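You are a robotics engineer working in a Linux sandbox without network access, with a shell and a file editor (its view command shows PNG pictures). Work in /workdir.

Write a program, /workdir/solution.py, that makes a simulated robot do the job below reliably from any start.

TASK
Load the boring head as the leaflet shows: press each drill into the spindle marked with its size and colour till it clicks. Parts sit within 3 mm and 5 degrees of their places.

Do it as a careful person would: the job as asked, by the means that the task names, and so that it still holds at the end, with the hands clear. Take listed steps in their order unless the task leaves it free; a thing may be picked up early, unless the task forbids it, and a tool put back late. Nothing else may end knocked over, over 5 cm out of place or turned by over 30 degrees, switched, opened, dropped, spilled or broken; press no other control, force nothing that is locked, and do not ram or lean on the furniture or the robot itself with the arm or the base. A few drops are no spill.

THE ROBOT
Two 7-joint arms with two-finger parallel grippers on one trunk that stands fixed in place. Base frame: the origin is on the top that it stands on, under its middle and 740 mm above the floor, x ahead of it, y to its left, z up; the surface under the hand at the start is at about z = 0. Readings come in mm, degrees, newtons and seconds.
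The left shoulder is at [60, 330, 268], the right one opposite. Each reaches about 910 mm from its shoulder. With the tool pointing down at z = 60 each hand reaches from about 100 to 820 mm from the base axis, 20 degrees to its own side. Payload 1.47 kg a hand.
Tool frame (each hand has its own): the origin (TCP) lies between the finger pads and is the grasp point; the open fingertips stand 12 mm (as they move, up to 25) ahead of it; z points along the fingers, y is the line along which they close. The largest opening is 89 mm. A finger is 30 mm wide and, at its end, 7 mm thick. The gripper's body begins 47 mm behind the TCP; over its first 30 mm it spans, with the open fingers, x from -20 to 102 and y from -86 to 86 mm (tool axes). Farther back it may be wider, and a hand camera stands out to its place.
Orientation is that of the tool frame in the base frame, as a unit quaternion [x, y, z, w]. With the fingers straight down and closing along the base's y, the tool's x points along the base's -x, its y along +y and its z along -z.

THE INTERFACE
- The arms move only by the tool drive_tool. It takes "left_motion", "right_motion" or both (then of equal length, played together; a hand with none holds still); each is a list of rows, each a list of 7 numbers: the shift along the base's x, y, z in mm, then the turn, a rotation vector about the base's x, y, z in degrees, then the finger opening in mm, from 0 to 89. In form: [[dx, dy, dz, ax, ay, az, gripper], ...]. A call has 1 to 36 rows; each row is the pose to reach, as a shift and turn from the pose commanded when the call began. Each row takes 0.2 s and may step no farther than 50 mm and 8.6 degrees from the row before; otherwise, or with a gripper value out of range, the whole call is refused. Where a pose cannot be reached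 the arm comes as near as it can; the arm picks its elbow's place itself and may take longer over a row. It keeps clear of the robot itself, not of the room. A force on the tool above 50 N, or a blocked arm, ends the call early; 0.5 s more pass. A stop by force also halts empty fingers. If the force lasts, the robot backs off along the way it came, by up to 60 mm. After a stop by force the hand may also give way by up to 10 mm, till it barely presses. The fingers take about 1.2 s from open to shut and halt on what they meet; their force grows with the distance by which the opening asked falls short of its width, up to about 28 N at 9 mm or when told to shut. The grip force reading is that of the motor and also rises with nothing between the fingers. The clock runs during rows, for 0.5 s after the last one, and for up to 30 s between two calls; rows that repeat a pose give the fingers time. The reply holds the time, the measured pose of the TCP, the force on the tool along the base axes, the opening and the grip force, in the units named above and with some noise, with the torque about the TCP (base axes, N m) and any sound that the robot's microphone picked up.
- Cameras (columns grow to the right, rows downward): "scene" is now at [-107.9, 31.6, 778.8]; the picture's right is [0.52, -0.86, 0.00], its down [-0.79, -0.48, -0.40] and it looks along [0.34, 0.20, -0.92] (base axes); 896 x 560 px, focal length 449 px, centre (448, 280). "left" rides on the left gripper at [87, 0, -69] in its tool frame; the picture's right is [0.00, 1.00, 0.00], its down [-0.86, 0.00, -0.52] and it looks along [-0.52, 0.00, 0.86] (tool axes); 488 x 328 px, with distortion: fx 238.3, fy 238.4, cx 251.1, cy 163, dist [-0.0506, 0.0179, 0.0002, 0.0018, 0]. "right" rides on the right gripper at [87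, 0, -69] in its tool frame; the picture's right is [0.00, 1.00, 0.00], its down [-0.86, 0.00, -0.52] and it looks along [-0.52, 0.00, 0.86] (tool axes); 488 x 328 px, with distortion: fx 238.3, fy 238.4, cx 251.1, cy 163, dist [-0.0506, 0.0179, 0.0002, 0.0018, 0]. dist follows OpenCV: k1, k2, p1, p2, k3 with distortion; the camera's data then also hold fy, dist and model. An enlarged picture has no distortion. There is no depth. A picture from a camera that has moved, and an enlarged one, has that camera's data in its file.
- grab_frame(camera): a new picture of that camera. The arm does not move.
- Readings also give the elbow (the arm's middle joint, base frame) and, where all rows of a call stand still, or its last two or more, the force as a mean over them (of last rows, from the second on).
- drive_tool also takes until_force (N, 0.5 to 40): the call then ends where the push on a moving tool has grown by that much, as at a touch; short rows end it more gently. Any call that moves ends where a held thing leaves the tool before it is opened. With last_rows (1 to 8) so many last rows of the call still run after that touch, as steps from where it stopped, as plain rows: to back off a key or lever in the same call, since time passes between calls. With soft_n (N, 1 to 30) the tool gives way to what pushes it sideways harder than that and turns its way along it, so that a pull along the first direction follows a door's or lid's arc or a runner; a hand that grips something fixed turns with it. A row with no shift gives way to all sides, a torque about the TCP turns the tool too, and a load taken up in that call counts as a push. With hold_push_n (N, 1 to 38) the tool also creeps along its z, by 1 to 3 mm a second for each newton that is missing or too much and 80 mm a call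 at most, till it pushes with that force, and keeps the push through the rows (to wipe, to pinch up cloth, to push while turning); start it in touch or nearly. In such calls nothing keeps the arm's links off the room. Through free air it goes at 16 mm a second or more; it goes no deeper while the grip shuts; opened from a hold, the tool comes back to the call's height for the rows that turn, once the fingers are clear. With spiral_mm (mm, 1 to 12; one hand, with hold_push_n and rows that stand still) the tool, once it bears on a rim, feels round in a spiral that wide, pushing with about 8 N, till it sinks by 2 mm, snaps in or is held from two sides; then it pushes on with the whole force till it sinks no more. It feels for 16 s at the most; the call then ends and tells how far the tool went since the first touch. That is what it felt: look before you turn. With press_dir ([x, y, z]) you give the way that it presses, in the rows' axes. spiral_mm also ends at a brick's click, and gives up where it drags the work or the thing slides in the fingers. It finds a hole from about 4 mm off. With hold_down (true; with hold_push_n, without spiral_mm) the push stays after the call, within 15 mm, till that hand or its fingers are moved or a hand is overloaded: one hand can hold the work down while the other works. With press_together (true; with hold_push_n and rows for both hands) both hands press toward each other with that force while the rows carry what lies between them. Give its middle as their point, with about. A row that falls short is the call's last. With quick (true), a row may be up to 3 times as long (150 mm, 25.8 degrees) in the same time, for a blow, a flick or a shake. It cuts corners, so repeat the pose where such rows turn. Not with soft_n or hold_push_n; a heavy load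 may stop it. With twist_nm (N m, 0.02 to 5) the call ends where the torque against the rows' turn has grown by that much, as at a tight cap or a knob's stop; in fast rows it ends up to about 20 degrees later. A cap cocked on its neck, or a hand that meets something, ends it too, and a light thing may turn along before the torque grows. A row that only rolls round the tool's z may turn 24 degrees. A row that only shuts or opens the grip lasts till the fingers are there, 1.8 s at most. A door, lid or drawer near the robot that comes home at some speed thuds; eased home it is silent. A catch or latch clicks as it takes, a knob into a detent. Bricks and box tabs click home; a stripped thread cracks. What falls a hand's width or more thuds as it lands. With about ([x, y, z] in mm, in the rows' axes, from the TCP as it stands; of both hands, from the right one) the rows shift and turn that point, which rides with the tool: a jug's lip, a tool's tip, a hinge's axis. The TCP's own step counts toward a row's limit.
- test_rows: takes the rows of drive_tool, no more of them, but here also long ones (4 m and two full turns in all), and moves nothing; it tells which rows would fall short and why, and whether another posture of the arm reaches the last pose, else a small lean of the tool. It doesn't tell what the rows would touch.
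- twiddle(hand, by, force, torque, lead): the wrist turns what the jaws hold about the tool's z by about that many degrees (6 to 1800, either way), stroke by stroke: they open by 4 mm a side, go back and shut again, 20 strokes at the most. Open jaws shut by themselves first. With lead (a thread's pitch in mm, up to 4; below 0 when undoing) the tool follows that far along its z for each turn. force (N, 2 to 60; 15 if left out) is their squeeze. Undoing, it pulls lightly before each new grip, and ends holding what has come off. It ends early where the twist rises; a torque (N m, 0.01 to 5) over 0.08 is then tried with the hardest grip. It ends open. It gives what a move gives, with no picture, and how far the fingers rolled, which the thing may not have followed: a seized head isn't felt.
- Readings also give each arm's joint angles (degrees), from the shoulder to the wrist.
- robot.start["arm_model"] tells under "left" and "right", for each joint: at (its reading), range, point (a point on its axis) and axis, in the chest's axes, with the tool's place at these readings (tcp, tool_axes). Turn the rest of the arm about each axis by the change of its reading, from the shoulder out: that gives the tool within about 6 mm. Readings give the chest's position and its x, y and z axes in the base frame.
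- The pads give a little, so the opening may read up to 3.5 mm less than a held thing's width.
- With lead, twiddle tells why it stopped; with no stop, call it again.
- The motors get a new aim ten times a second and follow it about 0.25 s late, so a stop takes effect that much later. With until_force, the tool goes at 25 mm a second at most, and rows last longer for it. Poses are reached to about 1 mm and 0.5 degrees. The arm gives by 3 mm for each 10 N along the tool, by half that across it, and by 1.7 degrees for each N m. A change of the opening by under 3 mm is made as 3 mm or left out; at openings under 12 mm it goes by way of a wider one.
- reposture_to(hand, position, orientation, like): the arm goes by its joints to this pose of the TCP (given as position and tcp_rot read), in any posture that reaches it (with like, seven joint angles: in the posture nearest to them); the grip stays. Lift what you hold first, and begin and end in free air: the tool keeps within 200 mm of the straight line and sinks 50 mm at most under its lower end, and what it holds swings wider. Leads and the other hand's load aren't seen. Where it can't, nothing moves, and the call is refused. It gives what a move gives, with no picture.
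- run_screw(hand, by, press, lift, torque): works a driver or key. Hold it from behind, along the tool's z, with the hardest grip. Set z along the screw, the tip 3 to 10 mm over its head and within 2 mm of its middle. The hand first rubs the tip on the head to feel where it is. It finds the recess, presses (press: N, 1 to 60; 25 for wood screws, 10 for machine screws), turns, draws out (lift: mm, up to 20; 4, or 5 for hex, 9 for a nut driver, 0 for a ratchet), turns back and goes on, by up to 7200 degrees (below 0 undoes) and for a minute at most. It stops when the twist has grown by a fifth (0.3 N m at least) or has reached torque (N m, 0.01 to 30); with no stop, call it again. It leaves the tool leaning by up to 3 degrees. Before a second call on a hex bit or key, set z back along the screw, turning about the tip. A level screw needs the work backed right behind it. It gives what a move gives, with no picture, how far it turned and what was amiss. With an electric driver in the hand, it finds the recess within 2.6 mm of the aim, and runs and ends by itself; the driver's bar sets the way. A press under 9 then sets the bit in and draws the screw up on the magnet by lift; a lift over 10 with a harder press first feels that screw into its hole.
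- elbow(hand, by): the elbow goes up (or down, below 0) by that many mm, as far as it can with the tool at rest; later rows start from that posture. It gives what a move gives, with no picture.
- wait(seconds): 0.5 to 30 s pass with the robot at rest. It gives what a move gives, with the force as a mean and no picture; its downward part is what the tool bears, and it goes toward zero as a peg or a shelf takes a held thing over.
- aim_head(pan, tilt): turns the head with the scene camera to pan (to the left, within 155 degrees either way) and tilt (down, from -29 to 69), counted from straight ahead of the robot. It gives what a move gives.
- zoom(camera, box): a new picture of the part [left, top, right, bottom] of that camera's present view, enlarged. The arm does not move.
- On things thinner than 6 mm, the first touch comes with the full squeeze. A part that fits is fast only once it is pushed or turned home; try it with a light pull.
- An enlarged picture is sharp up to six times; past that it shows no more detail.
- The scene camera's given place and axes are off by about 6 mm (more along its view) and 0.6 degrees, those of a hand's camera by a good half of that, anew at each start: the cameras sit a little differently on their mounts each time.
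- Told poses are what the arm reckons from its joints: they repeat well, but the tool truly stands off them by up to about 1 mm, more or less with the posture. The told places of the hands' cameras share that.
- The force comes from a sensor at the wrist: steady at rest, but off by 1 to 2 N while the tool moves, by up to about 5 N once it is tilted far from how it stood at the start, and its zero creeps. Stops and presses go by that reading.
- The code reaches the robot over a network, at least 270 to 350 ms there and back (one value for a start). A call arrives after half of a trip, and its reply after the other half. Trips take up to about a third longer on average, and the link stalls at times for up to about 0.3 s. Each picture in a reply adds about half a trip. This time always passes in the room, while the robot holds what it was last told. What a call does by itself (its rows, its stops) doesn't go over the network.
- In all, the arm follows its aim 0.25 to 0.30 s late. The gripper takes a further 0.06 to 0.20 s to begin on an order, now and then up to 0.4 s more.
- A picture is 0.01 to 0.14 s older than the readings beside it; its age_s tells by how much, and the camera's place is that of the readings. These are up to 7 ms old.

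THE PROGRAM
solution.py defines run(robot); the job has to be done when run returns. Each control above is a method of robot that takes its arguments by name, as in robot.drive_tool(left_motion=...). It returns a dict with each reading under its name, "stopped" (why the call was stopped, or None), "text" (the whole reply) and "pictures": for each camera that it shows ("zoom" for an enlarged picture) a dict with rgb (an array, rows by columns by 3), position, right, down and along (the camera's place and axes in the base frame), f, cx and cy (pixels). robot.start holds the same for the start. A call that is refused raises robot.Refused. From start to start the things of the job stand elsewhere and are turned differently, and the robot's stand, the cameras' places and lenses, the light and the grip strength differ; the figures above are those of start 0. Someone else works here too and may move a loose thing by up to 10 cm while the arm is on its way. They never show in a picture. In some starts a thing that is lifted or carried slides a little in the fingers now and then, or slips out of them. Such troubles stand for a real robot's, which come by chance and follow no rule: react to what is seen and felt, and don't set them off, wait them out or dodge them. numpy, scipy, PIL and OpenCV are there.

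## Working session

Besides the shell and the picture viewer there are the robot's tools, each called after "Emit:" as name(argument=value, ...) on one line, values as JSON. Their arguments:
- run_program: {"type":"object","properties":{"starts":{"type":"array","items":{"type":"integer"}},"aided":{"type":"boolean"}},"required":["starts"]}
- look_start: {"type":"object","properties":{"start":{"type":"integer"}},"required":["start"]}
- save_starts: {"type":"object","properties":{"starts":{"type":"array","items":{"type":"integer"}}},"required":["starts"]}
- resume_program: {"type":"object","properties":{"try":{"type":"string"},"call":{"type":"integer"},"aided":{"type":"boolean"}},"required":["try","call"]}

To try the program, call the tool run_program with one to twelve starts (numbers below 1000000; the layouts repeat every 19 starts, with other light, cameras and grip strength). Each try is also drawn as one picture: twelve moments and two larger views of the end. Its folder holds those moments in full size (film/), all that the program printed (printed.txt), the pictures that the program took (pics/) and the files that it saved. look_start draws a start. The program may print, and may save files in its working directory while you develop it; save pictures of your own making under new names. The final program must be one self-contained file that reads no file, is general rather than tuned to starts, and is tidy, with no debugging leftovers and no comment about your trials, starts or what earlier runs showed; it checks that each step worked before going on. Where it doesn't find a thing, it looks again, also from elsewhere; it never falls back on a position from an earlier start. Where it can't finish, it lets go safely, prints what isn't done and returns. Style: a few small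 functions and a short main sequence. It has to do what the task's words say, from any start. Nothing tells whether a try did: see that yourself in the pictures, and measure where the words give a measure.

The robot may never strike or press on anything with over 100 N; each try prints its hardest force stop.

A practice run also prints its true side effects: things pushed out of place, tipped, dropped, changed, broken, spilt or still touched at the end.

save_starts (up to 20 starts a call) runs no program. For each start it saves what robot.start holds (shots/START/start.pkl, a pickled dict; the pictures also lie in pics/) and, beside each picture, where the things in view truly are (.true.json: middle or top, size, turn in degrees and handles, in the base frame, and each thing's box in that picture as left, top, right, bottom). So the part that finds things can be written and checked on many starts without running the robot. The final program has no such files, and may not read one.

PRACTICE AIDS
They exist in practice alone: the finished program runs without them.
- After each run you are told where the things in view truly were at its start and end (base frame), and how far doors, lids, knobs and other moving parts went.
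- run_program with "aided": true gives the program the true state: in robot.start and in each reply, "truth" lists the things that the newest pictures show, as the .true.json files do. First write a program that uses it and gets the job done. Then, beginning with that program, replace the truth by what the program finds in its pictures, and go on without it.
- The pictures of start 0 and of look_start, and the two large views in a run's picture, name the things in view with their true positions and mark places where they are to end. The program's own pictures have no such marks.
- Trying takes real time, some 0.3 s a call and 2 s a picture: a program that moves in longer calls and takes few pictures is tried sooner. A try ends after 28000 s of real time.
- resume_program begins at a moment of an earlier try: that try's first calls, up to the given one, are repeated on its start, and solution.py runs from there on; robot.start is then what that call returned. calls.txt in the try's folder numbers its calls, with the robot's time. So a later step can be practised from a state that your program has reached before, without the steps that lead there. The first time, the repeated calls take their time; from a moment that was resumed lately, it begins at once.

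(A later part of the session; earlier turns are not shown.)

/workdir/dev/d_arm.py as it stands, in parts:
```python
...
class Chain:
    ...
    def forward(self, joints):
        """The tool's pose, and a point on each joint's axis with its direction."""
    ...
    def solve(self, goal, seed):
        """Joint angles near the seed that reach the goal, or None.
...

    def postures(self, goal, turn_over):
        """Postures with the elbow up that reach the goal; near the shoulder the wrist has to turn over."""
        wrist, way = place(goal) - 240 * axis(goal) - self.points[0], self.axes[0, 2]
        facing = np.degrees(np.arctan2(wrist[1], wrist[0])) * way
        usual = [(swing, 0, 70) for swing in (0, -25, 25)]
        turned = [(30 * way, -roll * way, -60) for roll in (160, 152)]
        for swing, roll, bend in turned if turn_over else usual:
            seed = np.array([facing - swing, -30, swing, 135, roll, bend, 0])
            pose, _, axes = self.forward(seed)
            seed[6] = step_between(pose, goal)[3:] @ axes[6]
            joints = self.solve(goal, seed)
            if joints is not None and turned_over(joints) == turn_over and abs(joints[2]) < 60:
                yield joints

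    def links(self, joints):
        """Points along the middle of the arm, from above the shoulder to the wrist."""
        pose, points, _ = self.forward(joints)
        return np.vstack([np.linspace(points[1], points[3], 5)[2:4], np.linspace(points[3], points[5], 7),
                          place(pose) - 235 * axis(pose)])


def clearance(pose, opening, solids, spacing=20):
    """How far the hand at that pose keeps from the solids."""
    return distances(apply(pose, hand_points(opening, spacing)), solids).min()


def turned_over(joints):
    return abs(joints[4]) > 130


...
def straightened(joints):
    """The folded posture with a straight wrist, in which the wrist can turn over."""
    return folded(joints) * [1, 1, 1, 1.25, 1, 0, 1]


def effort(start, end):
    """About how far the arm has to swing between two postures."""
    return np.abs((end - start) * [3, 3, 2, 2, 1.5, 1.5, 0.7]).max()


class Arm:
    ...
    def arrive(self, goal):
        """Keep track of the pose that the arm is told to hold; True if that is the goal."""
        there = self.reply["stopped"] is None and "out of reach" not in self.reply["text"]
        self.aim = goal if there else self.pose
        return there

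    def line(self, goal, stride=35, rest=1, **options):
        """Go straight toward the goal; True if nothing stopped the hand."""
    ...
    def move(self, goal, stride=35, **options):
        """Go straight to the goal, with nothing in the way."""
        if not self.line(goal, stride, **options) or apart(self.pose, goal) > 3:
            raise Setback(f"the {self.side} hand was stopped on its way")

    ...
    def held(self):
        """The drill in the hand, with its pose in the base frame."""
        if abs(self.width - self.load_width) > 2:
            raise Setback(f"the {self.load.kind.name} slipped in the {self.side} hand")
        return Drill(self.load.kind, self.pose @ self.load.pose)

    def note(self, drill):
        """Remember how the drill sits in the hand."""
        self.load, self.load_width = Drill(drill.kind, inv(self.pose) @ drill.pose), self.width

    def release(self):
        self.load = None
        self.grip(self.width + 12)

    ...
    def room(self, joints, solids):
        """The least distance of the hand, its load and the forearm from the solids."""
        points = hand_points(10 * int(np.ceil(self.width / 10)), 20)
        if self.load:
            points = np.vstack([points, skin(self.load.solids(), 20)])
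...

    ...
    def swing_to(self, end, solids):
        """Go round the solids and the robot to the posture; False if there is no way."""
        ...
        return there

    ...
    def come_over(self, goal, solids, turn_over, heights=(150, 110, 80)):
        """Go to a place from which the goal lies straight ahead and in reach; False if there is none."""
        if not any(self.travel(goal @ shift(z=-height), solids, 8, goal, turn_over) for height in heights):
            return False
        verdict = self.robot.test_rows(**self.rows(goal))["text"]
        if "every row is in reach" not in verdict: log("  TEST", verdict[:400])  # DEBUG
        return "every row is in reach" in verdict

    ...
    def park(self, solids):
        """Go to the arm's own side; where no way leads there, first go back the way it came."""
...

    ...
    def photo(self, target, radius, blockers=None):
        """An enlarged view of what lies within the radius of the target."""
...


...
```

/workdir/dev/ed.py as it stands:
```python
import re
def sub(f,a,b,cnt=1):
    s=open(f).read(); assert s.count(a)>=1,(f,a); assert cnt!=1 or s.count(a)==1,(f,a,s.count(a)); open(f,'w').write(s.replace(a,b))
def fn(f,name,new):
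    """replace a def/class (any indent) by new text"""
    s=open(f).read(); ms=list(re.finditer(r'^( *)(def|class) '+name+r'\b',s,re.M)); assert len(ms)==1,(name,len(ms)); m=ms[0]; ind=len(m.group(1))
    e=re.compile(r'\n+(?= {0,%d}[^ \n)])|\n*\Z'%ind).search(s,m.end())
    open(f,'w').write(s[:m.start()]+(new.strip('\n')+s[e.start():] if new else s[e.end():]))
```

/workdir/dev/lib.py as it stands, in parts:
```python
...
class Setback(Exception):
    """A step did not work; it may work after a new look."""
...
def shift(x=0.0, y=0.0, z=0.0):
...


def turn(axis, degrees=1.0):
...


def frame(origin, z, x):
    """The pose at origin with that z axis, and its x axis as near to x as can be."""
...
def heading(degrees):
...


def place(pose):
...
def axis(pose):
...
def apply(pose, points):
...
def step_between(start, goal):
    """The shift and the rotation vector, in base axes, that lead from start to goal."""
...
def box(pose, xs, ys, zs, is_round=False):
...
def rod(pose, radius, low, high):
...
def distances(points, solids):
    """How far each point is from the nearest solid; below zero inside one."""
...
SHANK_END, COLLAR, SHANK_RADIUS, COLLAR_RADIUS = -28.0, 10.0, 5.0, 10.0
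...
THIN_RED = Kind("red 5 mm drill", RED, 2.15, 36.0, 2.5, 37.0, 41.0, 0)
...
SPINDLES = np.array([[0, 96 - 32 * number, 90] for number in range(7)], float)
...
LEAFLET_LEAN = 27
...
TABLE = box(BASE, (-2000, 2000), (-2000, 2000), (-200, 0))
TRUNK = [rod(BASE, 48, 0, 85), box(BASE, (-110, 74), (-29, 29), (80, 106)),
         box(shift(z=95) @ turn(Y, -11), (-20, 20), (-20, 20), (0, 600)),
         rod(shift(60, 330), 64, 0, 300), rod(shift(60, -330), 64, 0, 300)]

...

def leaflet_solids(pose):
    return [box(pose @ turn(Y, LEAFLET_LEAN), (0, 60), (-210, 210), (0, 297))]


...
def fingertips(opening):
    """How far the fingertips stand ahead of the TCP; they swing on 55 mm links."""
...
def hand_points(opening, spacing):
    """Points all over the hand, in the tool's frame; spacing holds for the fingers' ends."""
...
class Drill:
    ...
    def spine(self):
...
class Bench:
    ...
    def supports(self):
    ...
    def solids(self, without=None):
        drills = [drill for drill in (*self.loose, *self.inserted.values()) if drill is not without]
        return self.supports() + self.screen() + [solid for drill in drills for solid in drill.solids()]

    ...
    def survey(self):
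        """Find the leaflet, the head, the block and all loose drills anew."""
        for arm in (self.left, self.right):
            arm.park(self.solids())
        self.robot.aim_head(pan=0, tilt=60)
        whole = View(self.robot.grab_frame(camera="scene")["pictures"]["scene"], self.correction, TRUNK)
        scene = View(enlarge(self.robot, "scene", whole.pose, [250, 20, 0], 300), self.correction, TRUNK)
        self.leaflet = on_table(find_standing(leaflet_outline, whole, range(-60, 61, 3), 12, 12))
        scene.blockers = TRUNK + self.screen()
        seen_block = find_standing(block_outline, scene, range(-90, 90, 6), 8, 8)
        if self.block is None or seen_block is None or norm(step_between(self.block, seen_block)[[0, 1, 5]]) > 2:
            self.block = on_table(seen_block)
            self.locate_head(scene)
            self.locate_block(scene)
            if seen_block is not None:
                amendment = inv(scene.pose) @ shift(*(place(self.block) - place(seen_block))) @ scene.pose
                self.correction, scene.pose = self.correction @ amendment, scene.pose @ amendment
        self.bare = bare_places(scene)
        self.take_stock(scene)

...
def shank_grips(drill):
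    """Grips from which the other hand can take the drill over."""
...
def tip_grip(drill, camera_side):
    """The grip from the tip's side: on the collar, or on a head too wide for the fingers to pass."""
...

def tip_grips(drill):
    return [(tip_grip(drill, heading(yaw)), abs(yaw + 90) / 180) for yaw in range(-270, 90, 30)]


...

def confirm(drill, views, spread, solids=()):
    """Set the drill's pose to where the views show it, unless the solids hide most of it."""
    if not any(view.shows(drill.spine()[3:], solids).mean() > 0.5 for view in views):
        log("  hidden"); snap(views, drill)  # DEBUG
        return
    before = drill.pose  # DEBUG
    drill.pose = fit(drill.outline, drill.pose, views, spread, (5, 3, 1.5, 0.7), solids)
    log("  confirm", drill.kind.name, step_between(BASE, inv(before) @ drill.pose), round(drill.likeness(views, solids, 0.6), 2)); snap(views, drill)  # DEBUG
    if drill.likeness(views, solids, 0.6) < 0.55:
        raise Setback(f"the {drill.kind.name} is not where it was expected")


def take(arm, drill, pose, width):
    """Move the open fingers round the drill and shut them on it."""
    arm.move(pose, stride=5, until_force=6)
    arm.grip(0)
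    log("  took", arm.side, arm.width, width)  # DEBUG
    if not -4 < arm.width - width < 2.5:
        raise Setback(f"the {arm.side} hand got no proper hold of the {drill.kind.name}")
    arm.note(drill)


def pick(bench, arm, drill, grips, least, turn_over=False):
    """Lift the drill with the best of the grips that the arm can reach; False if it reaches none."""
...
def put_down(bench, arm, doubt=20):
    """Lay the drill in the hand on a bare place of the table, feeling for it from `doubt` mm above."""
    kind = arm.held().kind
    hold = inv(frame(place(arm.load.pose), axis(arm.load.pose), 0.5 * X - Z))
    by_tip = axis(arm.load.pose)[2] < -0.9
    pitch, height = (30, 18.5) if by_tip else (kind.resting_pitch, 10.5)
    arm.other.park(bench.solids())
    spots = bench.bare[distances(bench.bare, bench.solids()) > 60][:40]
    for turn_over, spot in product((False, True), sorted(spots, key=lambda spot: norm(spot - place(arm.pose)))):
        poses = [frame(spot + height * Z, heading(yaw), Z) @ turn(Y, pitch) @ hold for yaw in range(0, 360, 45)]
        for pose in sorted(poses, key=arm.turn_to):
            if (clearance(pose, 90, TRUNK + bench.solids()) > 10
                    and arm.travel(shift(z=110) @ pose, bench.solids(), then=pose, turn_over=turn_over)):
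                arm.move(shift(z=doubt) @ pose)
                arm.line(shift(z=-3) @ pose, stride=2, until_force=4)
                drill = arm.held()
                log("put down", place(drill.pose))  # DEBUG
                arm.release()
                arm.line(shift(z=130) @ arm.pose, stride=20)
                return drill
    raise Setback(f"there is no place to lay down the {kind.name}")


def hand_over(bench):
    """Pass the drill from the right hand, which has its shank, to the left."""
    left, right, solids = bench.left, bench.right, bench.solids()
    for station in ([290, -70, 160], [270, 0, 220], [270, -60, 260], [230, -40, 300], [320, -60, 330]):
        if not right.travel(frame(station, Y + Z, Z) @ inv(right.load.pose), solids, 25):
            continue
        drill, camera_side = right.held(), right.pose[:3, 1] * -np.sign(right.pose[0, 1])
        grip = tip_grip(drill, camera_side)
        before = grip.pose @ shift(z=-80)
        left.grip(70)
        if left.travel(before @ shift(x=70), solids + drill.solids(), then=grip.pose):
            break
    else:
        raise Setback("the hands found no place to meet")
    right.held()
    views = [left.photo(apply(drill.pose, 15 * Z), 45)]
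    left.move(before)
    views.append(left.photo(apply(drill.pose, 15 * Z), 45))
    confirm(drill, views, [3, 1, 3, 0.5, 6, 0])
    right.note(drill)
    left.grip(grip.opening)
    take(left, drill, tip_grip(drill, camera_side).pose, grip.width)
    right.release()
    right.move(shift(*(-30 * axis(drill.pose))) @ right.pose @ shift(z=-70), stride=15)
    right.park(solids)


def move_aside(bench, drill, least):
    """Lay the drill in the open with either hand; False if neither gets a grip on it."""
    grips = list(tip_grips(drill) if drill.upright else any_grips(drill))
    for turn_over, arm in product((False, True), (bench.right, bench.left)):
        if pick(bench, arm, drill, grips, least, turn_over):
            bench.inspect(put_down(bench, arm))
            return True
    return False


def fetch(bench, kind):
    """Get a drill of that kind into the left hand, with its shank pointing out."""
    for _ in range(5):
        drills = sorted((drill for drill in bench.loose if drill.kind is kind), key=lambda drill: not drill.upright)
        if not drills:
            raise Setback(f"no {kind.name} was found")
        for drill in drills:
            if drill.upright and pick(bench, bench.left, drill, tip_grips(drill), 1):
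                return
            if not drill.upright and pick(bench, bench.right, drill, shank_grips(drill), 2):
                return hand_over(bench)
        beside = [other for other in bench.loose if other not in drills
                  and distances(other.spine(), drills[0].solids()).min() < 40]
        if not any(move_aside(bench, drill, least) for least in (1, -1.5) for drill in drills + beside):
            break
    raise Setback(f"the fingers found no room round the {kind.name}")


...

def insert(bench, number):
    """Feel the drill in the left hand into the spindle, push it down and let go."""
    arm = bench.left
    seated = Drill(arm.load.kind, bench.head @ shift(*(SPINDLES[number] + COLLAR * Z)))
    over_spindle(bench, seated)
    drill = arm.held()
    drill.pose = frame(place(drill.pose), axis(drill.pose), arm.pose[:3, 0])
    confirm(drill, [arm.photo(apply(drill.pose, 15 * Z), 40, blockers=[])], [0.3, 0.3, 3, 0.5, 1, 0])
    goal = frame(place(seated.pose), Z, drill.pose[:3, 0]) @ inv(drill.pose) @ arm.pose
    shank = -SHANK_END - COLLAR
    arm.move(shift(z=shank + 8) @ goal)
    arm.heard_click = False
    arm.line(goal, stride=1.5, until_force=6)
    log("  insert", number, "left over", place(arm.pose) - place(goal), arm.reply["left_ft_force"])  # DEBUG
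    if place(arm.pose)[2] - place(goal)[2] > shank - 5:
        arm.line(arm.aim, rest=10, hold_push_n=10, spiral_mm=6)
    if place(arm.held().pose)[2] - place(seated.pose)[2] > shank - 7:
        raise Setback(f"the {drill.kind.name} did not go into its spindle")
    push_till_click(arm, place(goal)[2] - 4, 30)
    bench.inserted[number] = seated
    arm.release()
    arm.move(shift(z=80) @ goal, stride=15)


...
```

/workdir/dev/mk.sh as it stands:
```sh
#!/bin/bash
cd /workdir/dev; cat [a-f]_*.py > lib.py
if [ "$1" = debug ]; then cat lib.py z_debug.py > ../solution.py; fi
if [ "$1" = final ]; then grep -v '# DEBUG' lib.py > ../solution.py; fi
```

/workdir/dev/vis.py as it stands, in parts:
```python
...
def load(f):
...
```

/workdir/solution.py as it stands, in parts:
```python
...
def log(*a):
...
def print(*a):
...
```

View /workdir/runs/018_start59/film.png

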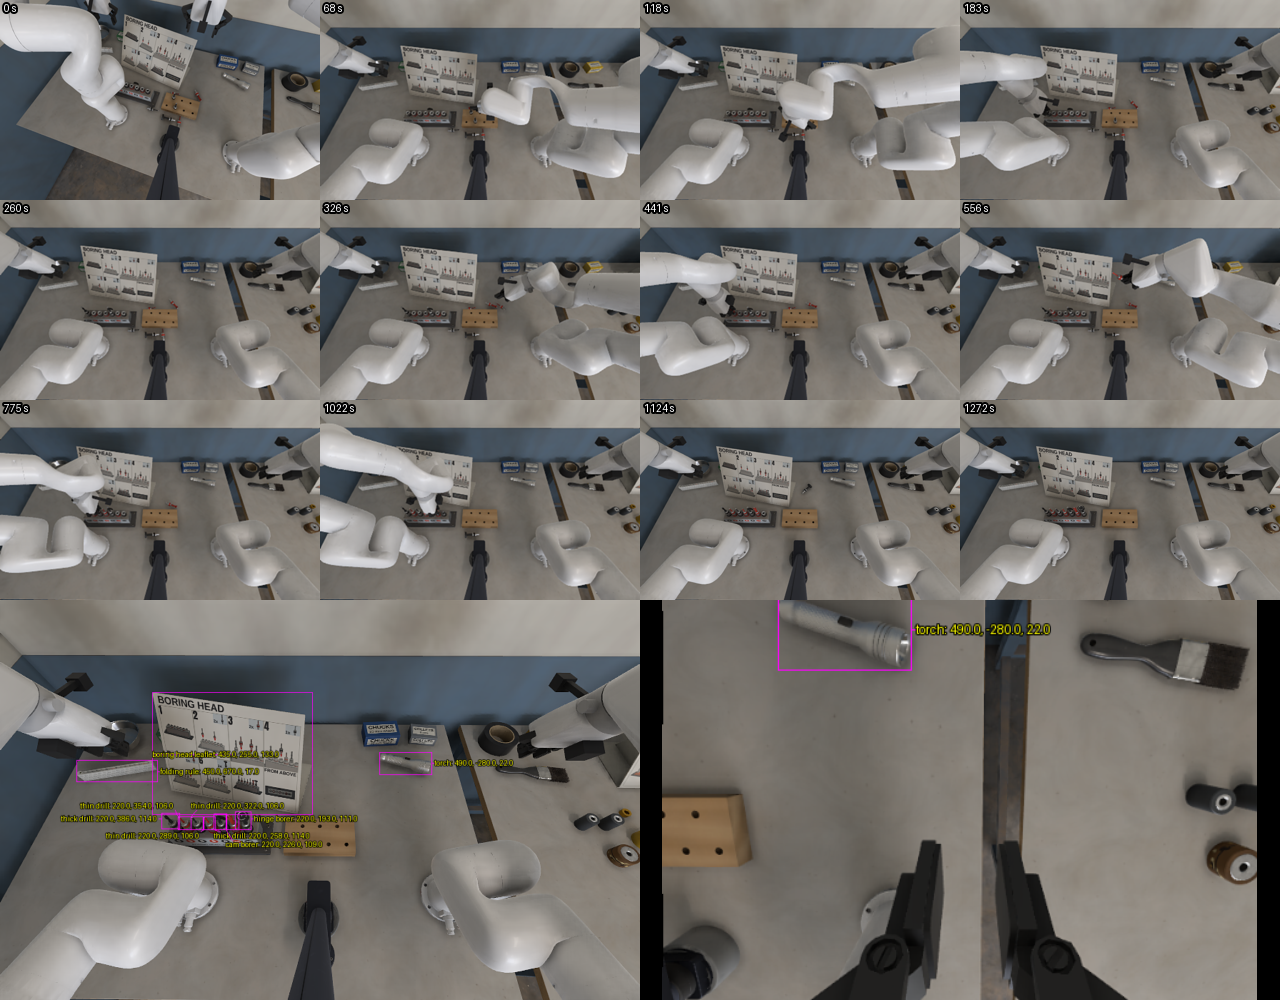

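```bash
cd /workdir/dev; python3 - <<'E'
from ed import *
sub('d_arm.py','[1, 1, 1, 1.25, 1, 0, 1]','[1, 1, 1, 1, 1, 0, 1]')
fn('d_arm.py','postures','''
    def postures(self, goal, turn_over):
        """Postures with the elbow up that reach the goal; near the shoulder the wrist has to turn over."""
        wrist = place(goal) - 240 * axis(goal) - self.points[0]
        facing = np.degrees(np.arctan2(wrist[1], wrist[0])) * self.axes[0, 2]
        usual = [(-20, swing, 130, 0, 70) for swing in (0, -25, 25)]
        turned = [(-30, -30, 135, 160, -60), (-30, -40, 135, 152, -60), (25, 40, 90, 160, -70)]
        for angles in turned if turn_over else usual:
            seed = np.array([facing - angles[1], *angles, 0])
            pose, _, axes = self.forward(seed)
            seed[6] = step_between(pose, goal)[3:] @ axes[6]
            joints = self.solve(goal, seed)
            if joints is not None and turned_over(joints) == turn_over and abs(joints[2]) < 110:
                yield joints
''')
fn('d_arm.py','links','''
    def links(self, joints):
        """Points along the middle of the arm, from below the elbow to the gripper's body."""
        pose, points, _ = self.forward(joints)
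        return np.vstack([0.2 * points[1] + 0.8 * points[3], np.linspace(points[3], points[5], 7),
                          apply(pose, np.outer([-235, -170], Z))])
''')
fn('d_arm.py','travel','''
    def ends(self, goal, solids, then=None, turn_over=False, margin=15):
        """Postures at the goal that keep off the solids and leave `then` in reach, the nearest first."""
        ends = [end for end in self.chain.postures(goal, turn_over)
                if self.room(end, [TABLE, *TRUNK, *solids, *self.other.solids()]) > margin
                and (then is None or self.chain.solve(then, end) is not None)]
        return sorted(ends, key=lambda end: effort(self.joints, end) + abs(end[4]) / 2)

    def travel(self, goal, solids, **wishes):
        """Go to the goal in one of those postures; False if there is no way."""
        return any(self.swing_to(end, solids) for end in self.ends(goal, solids, **wishes))
''')
sub('d_arm.py','''        if not any(self.travel(goal @ shift(z=-height), solids, 8, goal, turn_over) for height in heights):''','''        if not any(self.travel(goal @ shift(z=-height), solids, then=goal, turn_over=turn_over, margin=8)
                   for height in heights):''')
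sub('d_arm.py','''        self.aim = goal if there else self.pose
''','''        self.aim = goal if there else self.pose
        if self.load and "left the tool" in self.reply["text"]:
            raise Setback(f"the {self.load.kind.name} slipped out of the {self.side} hand")
''')
sub('b_shapes.py','''         rod(shift(60, 330), 64, 0, 300), rod(shift(60, -330), 64, 0, 300)]''','''         rod(shift(60, 330), 64, 0, 130), rod(shift(60, -330), 64, 0, 130),
         rod(shift(60, 330), 71, 130, 335), rod(shift(60, -330), 71, 130, 335)]''')
fn('b_shapes.py','leaflet_solids','''
def leaflet_solids(pose, margin):
    return [box(pose @ turn(Y, LEAFLET_LEAN), (-margin / 2, 60 + 3 * margin),
                (-210 - margin, 210 + margin), (0, 297 + margin))]
''')
fn('e_bench.py','screen','''
    def screen(self, margin=0):
        return [] if self.leaflet is None else leaflet_solids(self.leaflet, margin)
''')
sub('e_bench.py','return self.supports() + self.screen() + [solid','return self.supports() + self.screen(25) + [solid')
sub('e_bench.py','''        scene.blockers = TRUNK + self.screen()
''','''        scene.blockers = TRUNK + self.screen()
        if self.leaflet is not None: log("leaflet", apply(self.leaflet @ turn(Y, LEAFLET_LEAN), 148.5 * Z), yaw(self.leaflet))  # DEBUG
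''')
fn('e_bench.py','tip_grips','''
def tip_grips(drill, leans=(0,)):
    """Grips on an upright drill from all sides, the hand leaning toward its camera."""
    for yaw, lean in product(range(-270, 90, 30), leans):
        grip = tip_grip(drill, heading(yaw))
        pivot = shift(z=fingertips(grip.width) - 6)
        yield grip._replace(pose=grip.pose @ pivot @ turn(Y, -lean) @ inv(pivot)), abs(yaw + 90) / 180 + lean / 30
''')
sub('f_task.py','list(tip_grips(drill) if drill.upright','list(tip_grips(drill, (0, 20)) if drill.upright')
sub('f_task.py','''    spots = bench.bare[distances(bench.bare, bench.solids()) > 60][:40]''','''    spots = bench.bare[distances(bench.bare, bench.solids() + bench.screen(80)) > 60][:40]''')
sub('f_task.py','''    pitch, height = (30, 18.5) if by_tip else (kind.resting_pitch, 10.5)
''','''    pitch, height = (30, 18.5) if by_tip else (kind.resting_pitch, 10.5)
''')
fn('f_task.py','hand_over','''
def meet(bench, turn_over):
    """Hold out the right hand's drill and bring the left hand before its tip; the left one's grip."""
    left, right, solids = bench.left, bench.right, bench.solids()
    left.grip(70)
    for turned, station in product((turn_over, not turn_over), STATIONS):
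        drill = Drill(right.load.kind, frame(station, Y + Z, Z))
        offer = drill.pose @ inv(right.load.pose)
        grip = tip_grip(drill, offer[:3, 1] * -np.sign(offer[0, 1]))
        way = dict(goal=grip.pose @ shift(70, 0, -80), solids=solids + drill.solids(), then=grip.pose,
                   turn_over=turned)
        if left.ends(**way) and right.travel(offer, solids, margin=20) and left.travel(**way):
            return grip
    raise Setback("the hands found no place to meet")


def hand_over(bench, turn_over):
    """Pass the drill from the right hand, which has its shank, to the left."""
    left, right = bench.left, bench.right
    grip = meet(bench, turn_over)
    drill = right.held()
    views = [left.photo(apply(drill.pose, 15 * Z), 45)]
    left.move(grip.pose @ shift(z=-80))
    views.append(left.photo(apply(drill.pose, 15 * Z), 45))
    confirm(drill, views, [3, 1, 3, 0.5, 6, 0])
    right.note(drill)
    left.grip(grip.opening)
    take(left, drill, tip_grip(drill, grip.pose[:3, 0]).pose, grip.width)
    right.release()
    right.move(shift(*(-30 * axis(drill.pose))) @ right.pose @ shift(z=-70), stride=15)
    right.park(bench.solids())
''')
sub('f_task.py','''
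def confirm(drill''','''
STATIONS = ([290, -70, 160], [270, 0, 220], [270, -60, 260], [230, -40, 300], [320, -60, 330])


def confirm(drill''')
fn('f_task.py','fetch','''
def fetch(bench, seated):
    """Get a drill for the seat into the left hand, its shank pointing out and the wrist set for that seat."""
    kind, seat = seated.kind, tip_grip(seated, Y).pose
    turn_over = not bench.left.ends(shift(z=110) @ seat, [], then=seat, margin=0)
    for _ in range(5):
        drills = sorted((drill for drill in bench.loose if drill.kind is kind), key=lambda drill: not drill.upright)
        if not drills:
            raise Setback(f"no {kind.name} was found")
        for drill in drills:
            if not drill.upright and pick(bench, bench.right, drill, shank_grips(drill), 2):
                return hand_over(bench, turn_over)
            if drill.upright and any(pick(bench, bench.left, drill, tip_grips(drill), 1, turned)
                                     for turned in (turn_over, not turn_over)):
                return
        beside = [other for other in bench.loose if other not in drills
                  and distances(other.spine(), drills[0].solids()).min() < 40]
        if not any(move_aside(bench, drill, least) for least in (1, -1.5) for drill in drills + beside):
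            break
    raise Setback(f"the fingers found no room round the {kind.name}")
''')
sub('f_task.py','''def insert(bench, number):''','''def insert(bench, number, seated):''')
sub('f_task.py','''    seated = Drill(arm.load.kind, bench.head @ shift(*(SPINDLES[number] + COLLAR * Z)))
''','')
sub('f_task.py','''    goal = frame(place(seated.pose), Z,''','''    arm.note(drill)
    goal = frame(place(seated.pose), Z,''')
sub('f_task.py','''                fetch(bench, kind)
                insert(bench, number)''','''                seated = Drill(kind, bench.head @ shift(*(SPINDLES[number] + COLLAR * Z)))
                fetch(bench, seated)
                insert(bench, number, seated)''')
sub('f_task.py','''arm.photo(apply(drill.pose, 15 * Z), 40, blockers=[])''','''arm.photo(apply(drill.pose, 22 * Z), 44, blockers=[])''')
E
./mk.sh debug; python3 chk.py ../solution.py | grep -v 'unused local'; python3 - <<'E'
import sys; sys.path.insert(0,'/workdir/dev')
from lib import *
d=Drill(THIN_RED,shift(142,-225,40))
for g,c in list(tip_grips(d,(20,)))[:3]: print(g.pose.round(2), (inv(g.pose)@d.pose)[:3,2].round(2), apply(g.pose,hand_points(20,20))[:,2].min(), clearance(g.pose,23,d.solids(),4))
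E
cd ..; dev/lg 018_start65 'stopped on its way' 12 25; for s in 58 59 60 65; do grep -A14 'insert 6' runs/018_start$s/log.txt | tail -14 | cut -c1-150| grep -v '^    t'; done
```

```text
unused globals {'sys', 'run'}
lines 1311 longest 243
[[  -0.      1.      0.    142.  ]
 [   0.94    0.     -0.34 -218.47]
 [  -0.34    0.     -0.94   59.94]
 [   0.      0.      0.      1.  ]] [-0.34  0.   -0.94] 31.060532053766718 1.5193677074635321
[[-4.7000e-01  8.7000e-01  1.7000e-01  1.3874e+02]
 [ 8.1000e-01  5.0000e-01 -3.0000e-01 -2.1935e+02]
 [-3.4000e-01  0.0000e+00 -9.4000e-01  5.9940e+01]
 [ 0.0000e+00  0.0000e+00  0.0000e+00  1.0000e+00]] [-0.34  0.   -0.94] 31.060532053766718 1.5193677074635321
[[-8.1000e-01  5.0000e-01  3.0000e-01  1.3635e+02]
 [ 4.7000e-01  8.7000e-01 -1.7000e-01 -2.2174e+02]
 [-3.4000e-01  0.0000e+00 -9.4000e-01  5.9940e+01]
 [ 0.0000e+00  0.0000e+00  0.0000e+00  1.0000e+00]] [-0.34 -0.   -0.94] 31.060532053766718 1.5193677074635197
pick right black 35 mm borer [388.9 -92.1 11.8] 35.0 47.0 tilt 0 room 3.9
 confirm black 35 mm borer [-0 -0.1 0.2 1.2 -0 0 ] 0.91
 took right 34.8 35.0
 go right 475.2 [ 439.6 -276.2 144.3] 1 [ 5 -10 2 142 3 48 95]
 t 480.0 right [ 439.9 -275.6 37.7] F [-0.2, -0.6, 0.6] w 34.8 {'until_force': 4, 'err': 5.9} STOP ['stopped in row 12 (right hand): the force on the tool changed by as much as was asked']
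put down [ 440 -219.9 13.3]
 go right 487.7 [ 485.6 -218 156.7] 1 [ 0 6 24 123 -23 62 127]
 seen black 35 mm borer 1.06 [ 439.4 -230.6 13.5] [ 0 -1 0.1] True
 go right 505.5 [323.9 -78.8 167.8] 1 [ 13 -27 25 155 40 42 106]
pick right red 5 mm drill [323.3 -34.3 10.3] 69.0 81.0 tilt 20 room -0.3
 hidden
 t 513.2 right [329.8 -36.4 48.2] F [-0.3, -0.8, 0.4] w 81.2 {'until_force': 6, 'err': 23.0} STOP ['stopped in row 13 (right hand): the force on the tool changed by as much as was asked']
## Spindle 4: the right hand was stopped on its way.
 go right 518.8 [ 288.2 -437.9 328.9] 1 [ 13 -72 -24 149 -24 81 1]
 go right 539.8 [316.7 11 152.4] 1 [ 33 -9 26 143 -23 37 76]
 seen red 5 mm drill 0.99 [329.7 -34.7 11 ] [ 1 -0.1 0 ] True
 seen red 15 mm borer 0.94 [ 239.5 -137.8 9 ] [ 0.5 0.9 -0 ] False
 go right 561.8 [324 -79.2 168.7] 1 [ 62 -28 -25 157 4 34 -48]
pick right red 5 mm drill [323.2 -33.9 10.9] 69.0 81.0 tilt 20 room 0.2
 confirm red 5 mm drill [-0 0.3 -0.3 0.2 -0 -0 ] 1.0
 took right 68.8 69.0
 go right 579.6 [208.6 -1.5 137.3] 1 [ 63 -26 3 168 -28 14 46]
 t 585.0 right [208.7 -1.1 27.7] F [-0.9, -1.9, 3.0] w 68.8 {'until_force': 4, 'err': 3.3} STOP ['stopped in row 12 (right hand): the force on the tool changed by as much as was asked']
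put down [200.3 0.2 10.7]
 go right 591.9 [159.2 6.9 153 ] 1 [ 74 -30 2 165 -10 26 23]
 seen red 5 mm drill 1.0 [214.9 6.4 11.2] [ 0.7 -0.7 0 ] True
 seen black 5 mm drill 0.98 [196.4 -79.7 10.3] [-0.8 0.6 0 ] True
 go right 604.1 [190.8 30.5 180 ] 1 [ 68 -13 2 139 0 54 115]
pick right red 5 mm drill [210.3 11 11.2] 10.0 22.0 tilt 0 room 41.5
 confirm red 5 mm drill [ 0 0.1 0.5 0.1 0 -0 ] 1.0
 took right 9.6 10.0
 go right 623.4 [ 290.4 -102.7 153.7] 1 [ 50 -37 -25 171 51 32 -105]
 go right 626.8 [270 -32.7 214.2] 1 [ 68 -42 -25 167 37 24 -76]
 go left 630.4 [199.3 71 292.1] 1 [ 71 -77 -25 171 -2 45 -123]
 confirm red 5 mm drill [-1.1 0.1 -0.3 -0.4 -0.4 -0 ] 0.94
 took left 20.0 20.0
 go right 647.0 [ 288.7 -438.7 328.8] 1 [ 10 -70 -24 149 -22 79 -2]
 go left 651.6 [320.4 139.9 231.8] 2 [ 68 -33 -28 143 -16 68 -40]
     push 8.3 [0.5 0.6 2.2] False
     push 8.3 [-0.7  2.1  6.7] False
     push 8.2 [-1.4  1.3  8.4] False
     push 7.7 [-2.   1.3 10. ] False
     push 7.0 [-1.1 -0.2 10.6] False
     push 6.8 [-1.1  0.9 13.1] False
     push 6.6 [-2.3  1.4 17.1] False
     push 6.4 [-1.1  2.4 19. ] False
     push 6.3 [-1.3  3.1 21. ] False
     push 5.7 [-2.   1.7 22.6] False
     push 5.0 [-2.4  2.3 24.1] False
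     push 9.7 [-0.1 -0.1  2.3] False
     push 9.6 [-0.2  0.7  6.1] False
     push 9.0 [-1.   1.4  8.3] False
     push 8.7 [-1.5  0.3  9.9] False
     push 8.1 [-2.3  1.  12.5] False
     push 7.7 [-2.7  0.9 13.9] False
     push 4.1 [-0.4  1.3  9. ] True
     push 4.1 [-2.8  1.9 12.1] True
     push 4.1 [-2.8  3.3 16.3] True
     push 4.1 [-3.6  4.2 18.7] True
  pushed True 4.1 [-3.6  4.2 18.7]
    go left 1271.9 [288.1 438.1 328.1] 1 [ 10 -70 -23 149 -22  80  -1]
## All seven drills are home.
     push 14.9 [-1.1 -2.2  0.5] False
     push 13.5 [-1.3 -0.7  3.2] False
     push 12.1 [-0.8 -0.1  3. ] False
     push 10.9 [-1.2  0.1  3.7] False
     push 10.4 [-1.7  0.6  5.6] False
     push 9.9 [-2.5  0.6  7.7] False
     push 9.4 [-3.3  0.8 10.1] False
     push 9.0 [-3.2  1.3 11.8] False
     push 8.5 [-4.   0.9 14.1] False
     push 5.4 [-2.3  0.6  9.9] True
     push 4.4 [-3.8  2.3 12.7] True
     push 4.4 [-4.7  2.6 15.2] True
     push 4.4 [-4.7  0.4 18.5] True
     push 13.6 [ 1.2 -1.  -2.5] False
     push 13.5 [-0.4  0.2  2.2] False
     push 12.0 [2.1 0.1 2. ] False
     push 10.6 [ 0.9 -0.2  2.4] False
     push 10.1 [0.1 0.2 4.4] False
     push 9.6 [-0.4  1.3  6.9] False
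     push 9.1 [-1.3  2.1  8.7] False
     push 8.7 [-0.6  1.8 10.8] False
     push 8.3 [-0.7  2.  12.1] False
     push 7.9 [-1.2  0.9 14.1] False
     push 4.4 [ 0.2 -0.9  8.9] True
     push 4.2 [ 0.1  0.  11.2] True
     push 4.1 [-1.6  2.1 16.2] True
```

```bash
cd /workdir/dev; python3 - <<'E'
from ed import *
sub('e_bench.py','''        pivot = shift(z=fingertips(grip.width) - 6)
        yield grip._replace(pose=grip.pose @ pivot @ turn(Y, -lean) @ inv(pivot)), abs(yaw + 90) / 180 + lean / 30''','''        pivot = shift(z=fingertips(grip.width) - 6)
        pose = shift(z=lean / 10) @ grip.pose @ pivot @ turn(Y, -lean) @ inv(pivot)
        yield grip._replace(pose=pose), abs(yaw + 90) / 180 + lean / 30''')
E
./mk.sh debug; cd ..; tail -14 runs/018_start58/log.txt | cut -c1-150; grep -h 'pushed' runs/018*/log.txt | awk '{print $2,$3}' | tr '\n' ';'
```

```text
     push 6.6 [-2.3  1.4 17.1] False
     push 6.4 [-1.1  2.4 19. ] False
     push 6.3 [-1.3  3.1 21. ] False
    t 1615.7 left [221.3  89.1 155.3] F [-2.0, 1.7, 22.6] w 33.7 {'err': 13.0}  []
     push 5.7 [-2.   1.7 22.6] False
    t 1617.0 left [221.4  89.1 154.6] F [-2.4, 2.3, 24.1] w 34.0 {'err': 13.8}  []
     push 5.0 [-2.4  2.3 24.1] False
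    t 1618.3 left [221.7  88.9 152.9] F [-2.5, 2.8, 23.9] w 33.7 {'err': 13.8}  []
     push 3.3 [-2.5  2.8 23.9] False
    t 1619.5 left [220.9  90.2 148.4] F [-0.6, 2.7, 18.7] w 33.7 {'err': 10.5}  ['heard: snap']
     push -1.2 [-0.6  2.7 18.7] True
  pushed True -1.2 [-0.6  2.7 18.7]
    go left 1630.2 [289.1 437.1 328.8] 1 [ 12 -71 -24 149 -23  80   0]
## All seven drills are home.
True 7.4;True 2.0;True 2.7;True 2.4;True 2.5;True 2.4;True 2.4;True 2.4;True -1.2;True 2.3;True 3.9;True 3.9;True 2.3;True 4.5;True 2.3;True 4.1;True 2.9;True 1.3;True 4.7;True 3.5;True 3.6;True 3.3;True 4.4;True 1.5;True 2.9;True 2.5;True 2.8;True 4.1;True 1.5;True 4.1;True 2.7;True 0.4;True 3.4;
```

Emit:
run_program(starts=[57,61,62,63,64,66,67,70])

```text
start 57: the program ran to its end; ended at 771 s after 373 calls; force stops 0; side effects: none; picture: runs/019_start57/film.png
truly, at the start (base frame, mm): thick drill middle [198.0, 16.0, 55.0], turned -89.0 degrees; thin drill middle [346.0, 58.0, 10.0], turned -125.0 degrees; thin drill middle [171.0, -115.0, 10.0], turned -79.0 degrees; thin drill middle [331.0, -63.0, 10.0], turned 4.0 degrees; thick drill middle [253.0, 42.0, 55.0], turned -89.0 degrees; cam borer middle [305.0, 119.0, 10.0], turned 76.0 degrees; hinge borer middle [107.0, -73.0, 13.0], turned 14.0 degrees; boring head leaflet middle [513.0, 134.0, 133.0], turned -93.0 degrees; torch middle [490.0, -280.0, 22.0], turned -110.0 degrees; drill block middle [226.0, -9.0, 15.0], turned -89.0 degrees; chuck box middle [610.0, -210.0, 25.0], turned -86.0 degrees; stop pin box middle [610.0, 530.0, 23.0], turned -95.0 degrees
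truly, at the end (base frame, mm): thick drill middle [220.0, 258.0, 114.0], turned -58.0 degrees; thin drill middle [220.0, 290.0, 106.0], turned 59.0 degrees; thin drill middle [220.0, 322.0, 106.0], turned -102.0 degrees; thin drill middle [220.0, 354.0, 106.0], turned 0.0 degrees; thick drill middle [220.0, 386.0, 114.0], turned -57.0 degrees; cam borer middle [220.0, 226.0, 109.0], turned 11.0 degrees; hinge borer middle [220.0, 193.0, 111.0], turned -90.0 degrees; torch middle [490.0, -280.0, 22.0], turned -110.0 degrees; folding rule middle [450.0, 670.0, 17.0], turned -78.0 degrees; boring head leaflet middle [513.0, 134.0, 133.0], turned -93.0 degrees
Spindle 2: the right hand got no proper hold of the red 5 mm drill.
Spindle 3: the black 5 mm drill slipped out of the right hand.
All seven drills are home.

start 61: the program ran to its end; ended at 873 s after 429 calls; force stops 0; side effects: none; picture: runs/019_start61/film.png
truly, at the start (base frame, mm): thick drill middle [204.0, -37.0, 55.0], turned -95.0 degrees; thin drill middle [301.0, -21.0, 10.0], turned 92.0 degrees; thin drill middle [416.0, 64.0, 10.0], turned 167.0 degrees; thin drill middle [345.0, 67.0, 10.0], turned -180.0 degrees; thick drill middle [261.0, -17.0, 55.0], turned -95.0 degrees; cam borer middle [265.0, 101.0, 12.0], turned -119.0 degrees; hinge borer middle [148.0, -180.0, 13.0], turned 70.0 degrees; drill block middle [230.0, -65.0, 15.0], turned -95.0 degrees; boring head leaflet middle [626.0, 109.0, 133.0], turned -96.0 degrees; torch middle [590.0, -330.0, 22.0], turned -110.0 degrees
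truly, at the end (base frame, mm): thick drill middle [320.0, 335.0, 114.0], turned -64.0 degrees; thin drill middle [320.0, 240.0, 106.0], turned -24.0 degrees; thin drill middle [320.0, 271.0, 106.0], turned 8.0 degrees; thin drill middle [320.0, 303.0, 106.0], turned -11.0 degrees; thick drill middle [320.0, 207.0, 114.0], turned -97.0 degrees; cam borer middle [320.0, 175.0, 109.0], turned 56.0 degrees; hinge borer middle [320.0, 143.0, 111.0], turned -91.0 degrees; torch middle [590.0, -330.0, 22.0], turned -110.0 degrees; folding rule middle [550.0, 620.0, 17.0], turned -78.0 degrees
Spindle 6: the hands found no place to meet.
Spindle 7: the black 35 mm borer is not where it was expected.
All seven drills are home.

start 62: the program ran to its end; ended at 887 s after 437 calls; force stops 0; side effects: none; picture: runs/019_start62/film.png
truly, at the start (base frame, mm): thick drill middle [242.0, -75.0, 55.0], turned -90.0 degrees; thin drill middle [154.0, -80.0, 10.0], turned 69.0 degrees; thin drill middle [309.0, -246.0, 10.0], turned 125.0 degrees; thin drill middle [198.0, -117.0, 10.0], turned -110.0 degrees; thick drill middle [297.0, -50.0, 55.0], turned -90.0 degrees; cam borer middle [166.0, -19.0, 10.0], turned -150.0 degrees; hinge borer middle [282.0, 47.0, 21.0], turned 89.0 degrees; boring head leaflet middle [510.0, 21.0, 133.0], turned -100.0 degrees; torch middle [540.0, -380.0, 22.0], turned -110.0 degrees; drill block middle [270.0, -100.0, 15.0], turned -90.0 degrees; chuck box middle [660.0, -310.0, 25.0], turned -86.0 degrees; collet box middle [660.0, -460.0, 20.0], turned -97.0 degrees
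truly, at the end (base frame, mm): thick drill middle [270.0, 286.0, 114.0], turned -90.0 degrees; thin drill middle [270.0, 189.0, 106.0], turned -79.0 degrees; thin drill middle [270.0, 222.0, 106.0], turned 11.0 degrees; thin drill middle [270.0, 254.0, 106.0], turned -12.0 degrees; thick drill middle [270.0, 157.0, 114.0], turned -90.0 degrees; cam borer middle [270.0, 125.0, 109.0], turned -11.0 degrees; hinge borer middle [270.0, 93.0, 111.0], turned -90.0 degrees; torch middle [540.0, -380.0, 22.0], turned -110.0 degrees; folding rule middle [500.0, 570.0, 17.0], turned -78.0 degrees
Spindle 4: the right hand got no proper hold of the red 5 mm drill.
Spindle 4: the hands found no place to meet.
All seven drills are home.

start 63: the program ran to its end; ended at 2483 s after 1010 calls; force stops 12, the hardest at 104 N; side effects: none; picture: runs/019_start63/film.png
truly, at the start (base frame, mm): thick drill middle [221.0, -141.0, 55.0], turned -88.0 degrees; thin drill middle [225.0, -328.0, 10.0], turned -48.0 degrees; thin drill middle [131.0, -27.0, 10.0], turned -123.0 degrees; thin drill middle [252.0, 6.0, 18.0], turned -15.0 degrees; thick drill middle [275.0, -114.0, 55.0], turned -88.0 degrees; cam borer middle [336.0, -176.0, 10.0], turned 18.0 degrees; hinge borer middle [285.0, -280.0, 13.0], turned 104.0 degrees; boring head leaflet middle [533.0, 94.0, 133.0], turned -88.0 degrees; torch middle [490.0, -430.0, 22.0], turned -110.0 degrees; collet box middle [610.0, -510.0, 20.0], turned -97.0 degrees; chuck box middle [610.0, -360.0, 25.0], turned -86.0 degrees; drill block middle [249.0, -165.0, 15.0], turned -88.0 degrees; duct tape middle [590.0, -770.0, 24.0], turned -90.0 degrees; stop pin box middle [610.0, 380.0, 23.0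], turned -95.0 degrees
truly, at the end (base frame, mm): thick drill middle [220.0, 236.0, 114.0], turned -58.0 degrees; thin drill middle [220.0, 204.0, 106.0], turned -13.0 degrees; thin drill middle [220.0, 171.0, 106.0], turned -12.0 degrees; thin drill middle [220.0, 139.0, 106.0], turned 11.0 degrees; thick drill middle [220.0, 107.0, 114.0], turned -87.0 degrees; cam borer middle [220.0, 76.0, 109.0], turned -12.0 degrees; hinge borer middle [372.0, -51.0, 40.0], turned -171.0 degrees; folding rule middle [450.0, 520.0, 17.0], turned -78.0 degrees; torch middle [490.0, -430.0, 22.0], turned -110.0 degrees; drill block middle [239.0, -165.0, 15.0], turned -93.0 degrees; steel parts dish middle [580.0, 560.0, 21.0], turned -90.0 degrees; stop pin box middle [610.0, 380.0, 23.0], turned -95.0 degrees; chuck box middle [610.0, -360.0, 25.0], turned -86.0 degrees
Spindle 4: the red 5 mm drill slipped out of the right hand.
Spindle 7: the black 35 mm borer slipped out of the right hand.
Spindle 7: the black 35 mm borer slipped out of the right hand.
Spindle 7: the black 35 mm borer slipped out of the right hand.
Spindle 7: no black 35 mm borer was found.
Spindle 7: no black 35 mm borer was found.
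Spindle 7: no black 35 mm borer was found.
Spindle 7: no black 35 mm borer was found.
Spindle 7: no black 35 mm borer was found.
Spindle 7: no black 35 mm borer was found.
Spindle 7: no black 35 mm borer was found.
Not done: the black 35 mm borer is not home in spindle 7.

start 64: the program ran to its end; ended at 951 s after 446 calls; force stops 0; side effects: none; picture: runs/019_start64/film.png
truly, at the start (base frame, mm): thick drill middle [193.0, 25.0, 55.0], turned -90.0 degrees; thin drill middle [315.0, 66.0, 10.0], turned -7.0 degrees; thin drill middle [106.0, 6.0, 10.0], turned -56.0 degrees; thin drill middle [104.0, -85.0, 10.0], turned -4.0 degrees; thick drill middle [248.0, 50.0, 55.0], turned -90.0 degrees; cam borer middle [297.0, -134.0, 10.0], turned -128.0 degrees; hinge borer middle [292.0, -14.0, 13.0], turned 14.0 degrees; boring head leaflet middle [503.0, 131.0, 133.0], turned -88.0 degrees; drill block middle [220.0, 0.0, 15.0], turned -90.0 degrees; chuck box middle [610.0, -210.0, 25.0], turned -86.0 degrees; torch middle [490.0, -280.0, 22.0], turned -110.0 degrees; stop pin box middle [610.0, 530.0, 23.0], turned -95.0 degrees; folding rule middle [450.0, 670.0, 17.0], turned -78.0 degrees
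truly, at the end (base frame, mm): thick drill middle [220.0, 258.0, 114.0], turned 81.0 degrees; thin drill middle [220.0, 290.0, 106.0], turned 2.0 degrees; thin drill middle [220.0, 322.0, 106.0], turned 0.0 degrees; thin drill middle [220.0, 354.0, 106.0], turned 11.0 degrees; thick drill middle [220.0, 386.0, 114.0], turned -60.0 degrees; cam borer middle [220.0, 226.0, 109.0], turned -11.0 degrees; hinge borer middle [220.0, 193.0, 111.0], turned -15.0 degrees; torch middle [490.0, -280.0, 22.0], turned -110.0 degrees; folding rule middle [450.0, 670.0, 17.0], turned -78.0 degrees; boring head leaflet middle [503.0, 131.0, 133.0], turned -88.0 degrees
Spindle 1: the black 8 mm drill slipped out of the left hand.
Spindle 7: the black 35 mm borer did not go into its spindle.
All seven drills are home.

start 66: the program ran to its end; ended at 1060 s after 536 calls; force stops 0; side effects: none; picture: runs/019_start66/film.png
truly, at the start (base frame, mm): thick drill middle [128.0, -65.0, 55.0], turned -81.0 degrees; thin drill middle [248.0, -35.0, 10.0], turned 46.0 degrees; thin drill middle [230.0, -81.0, 10.0], turned 88.0 degrees; thin drill middle [237.0, 14.0, 10.0], turned -40.0 degrees; thick drill middle [178.0, -32.0, 55.0], turned -81.0 degrees; cam borer middle [261.0, -122.0, 10.0], turned 113.0 degrees; hinge borer middle [131.0, 35.0, 13.0], turned -90.0 degrees; boring head leaflet middle [452.0, 106.0, 133.0], turned -101.0 degrees; drill block middle [159.0, -86.0, 15.0], turned -81.0 degrees
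truly, at the end (base frame, mm): thick drill middle [270.0, 286.0, 114.0], turned -80.0 degrees; thin drill middle [270.0, 254.0, 106.0], turned -34.0 degrees; thin drill middle [270.0, 222.0, 106.0], turned 1.0 degrees; thin drill middle [270.0, 190.0, 106.0], turned -54.0 degrees; thick drill middle [270.0, 158.0, 114.0], turned -80.0 degrees; cam borer middle [270.0, 125.0, 109.0], turned 79.0 degrees; hinge borer middle [270.0, 94.0, 111.0], turned -39.0 degrees; torch middle [540.0, -380.0, 22.0], turned -110.0 degrees; folding rule middle [500.0, 570.0, 17.0], turned -78.0 degrees; boring head leaflet middle [452.0, 106.0, 133.0], turned -101.0 degrees
Spindle 3: the black 5 mm drill is not where it was expected.
Spindle 6: the red 15 mm borer did not go into its spindle.
Spindle 7: the black 35 mm borer did not go into its spindle.
All seven drills are home.

start 67: the program ran to its end; ended at 761 s after 402 calls; force stops 0; side effects: none; picture: runs/019_start67/film.png
truly, at the start (base frame, mm): thick drill middle [202.0, -84.0, 55.0], turned -80.0 degrees; thin drill middle [437.0, -69.0, 10.0], turned -32.0 degrees; thin drill middle [296.0, -87.0, 10.0], turned -76.0 degrees; thin drill middle [416.0, -243.0, 10.0], turned -126.0 degrees; thick drill middle [251.0, -49.0, 55.0], turned -80.0 degrees; cam borer middle [354.0, -303.0, 10.0], turned 45.0 degrees; hinge borer middle [169.0, -231.0, 13.0], turned -119.0 degrees; boring head leaflet middle [623.0, 27.0, 133.0], turned -87.0 degrees; torch middle [590.0, -430.0, 22.0], turned -110.0 degrees; drill block middle [233.0, -103.0, 15.0], turned -80.0 degrees; chuck box middle [710.0, -360.0, 25.0], turned -86.0 degrees; collet box middle [710.0, -510.0, 20.0], turned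 -97.0 degrees
truly, at the end (base frame, mm): thick drill middle [320.0, 107.0, 114.0], turned -79.0 degrees; thin drill middle [320.0, 140.0, 106.0], turned 2.0 degrees; thin drill middle [320.0, 172.0, 106.0], turned -49.0 degrees; thin drill middle [320.0, 204.0, 106.0], turned 4.0 degrees; thick drill middle [320.0, 235.0, 114.0], turned -79.0 degrees; cam borer middle [320.0, 75.0, 109.0], turned -11.0 degrees; hinge borer middle [320.0, 43.0, 111.0], turned -39.0 degrees; folding rule middle [550.0, 520.0, 17.0], turned -78.0 degrees; torch middle [590.0, -430.0, 22.0], turned -110.0 degrees
Spindle 7: the black 35 mm borer did not go into its spindle.
All seven drills are home.

start 70: the program ran to its end; ended at 450 s after 170 calls; force stops 4, the hardest at 105 N; side effects: bh drill1 is still touched; picture: runs/019_start70/film.png
truly, at the start (base frame, mm): thick drill middle [142.0, -125.0, 55.0], turned -90.0 degrees; thin drill middle [142.0, -225.0, 47.0], turned 125.0 degrees; thin drill middle [252.0, -127.0, 10.0], turned 58.0 degrees; thin drill middle [115.0, -31.0, 10.0], turned 167.0 degrees; thick drill middle [197.0, -100.0, 55.0], turned -90.0 degrees; cam borer middle [186.0, -290.0, 10.0], turned -24.0 degrees; hinge borer middle [35.0, -179.0, 13.0], turned 32.0 degrees; boring head leaflet middle [482.0, 26.0, 133.0], turned -87.0 degrees; torch middle [440.0, -430.0, 22.0], turned -110.0 degrees; collet box middle [560.0, -510.0, 20.0], turned -97.0 degrees; chuck box middle [560.0, -360.0, 25.0], turned -86.0 degrees; drill block middle [170.0, -150.0, 15.0], turned -90.0 degrees; duct tape middle [540.0, -770.0, 24.0], turned -90.0 degrees
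truly, at the end (base frame, mm): thick drill middle [230.0, -30.0, 311.0], turned -27.0 degrees; thin drill middle [142.0, -225.0, 47.0], turned 125.0 degrees; thin drill middle [252.0, -127.0, 10.0], turned 58.0 degrees; thin drill middle [115.0, -31.0, 10.0], turned 167.0 degrees; thick drill middle [364.0, -325.0, 10.0], turned 46.0 degrees; cam borer middle [186.0, -290.0, 10.0], turned -24.0 degrees; hinge borer middle [35.0, -179.0, 13.0], turned 32.0 degrees; drill block middle [170.0, -150.0, 15.0], turned -90.0 degrees; boring head leaflet middle [482.0, 26.0, 133.0], turned -87.0 degrees; torch middle [440.0, -430.0, 22.0], turned -110.0 degrees; chuck box middle [560.0, -360.0, 25.0], turned -86.0 degrees; collet box middle [560.0, -510.0, 20.0], turned -97.0 degrees
Spindle 1: the left hand found no way to the spindle.
Spindle 1: the left hand found no way to the spindle.
Spindle 1: the left hand found no way to the spindle.
Spindle 1: there is no place to lay down the black 8 mm drill.
Spindle 1: there is no place to lay down the black 8 mm drill.
Spindle 1: there is no place to lay down the black 8 mm drill.
Spindle 1: there is no place to lay down the black 8 mm drill.
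Spindle 1: there is no place to lay down the black 8 mm drill.
Spindle 1: there is no place to lay down the black 8 mm drill.
Spindle 1: there is no place to lay down the black 8 mm drill.
At the end, there is no place to lay down the black 8 mm drill.
Not done: the black 8 mm drill is not home in spindle 1.
Not done: the black 8 mm drill is not home in spindle 5.
Not done: the red 5 mm drill is not home in spindle 2.
Not done: the red 5 mm drill is not home in spindle 4.
Not done: the black 5 mm drill is not home in spindle 3.
Not done: the red 15 mm borer is not home in spindle 6.
Not done: the black 35 mm borer is not home in spindle 7.
```

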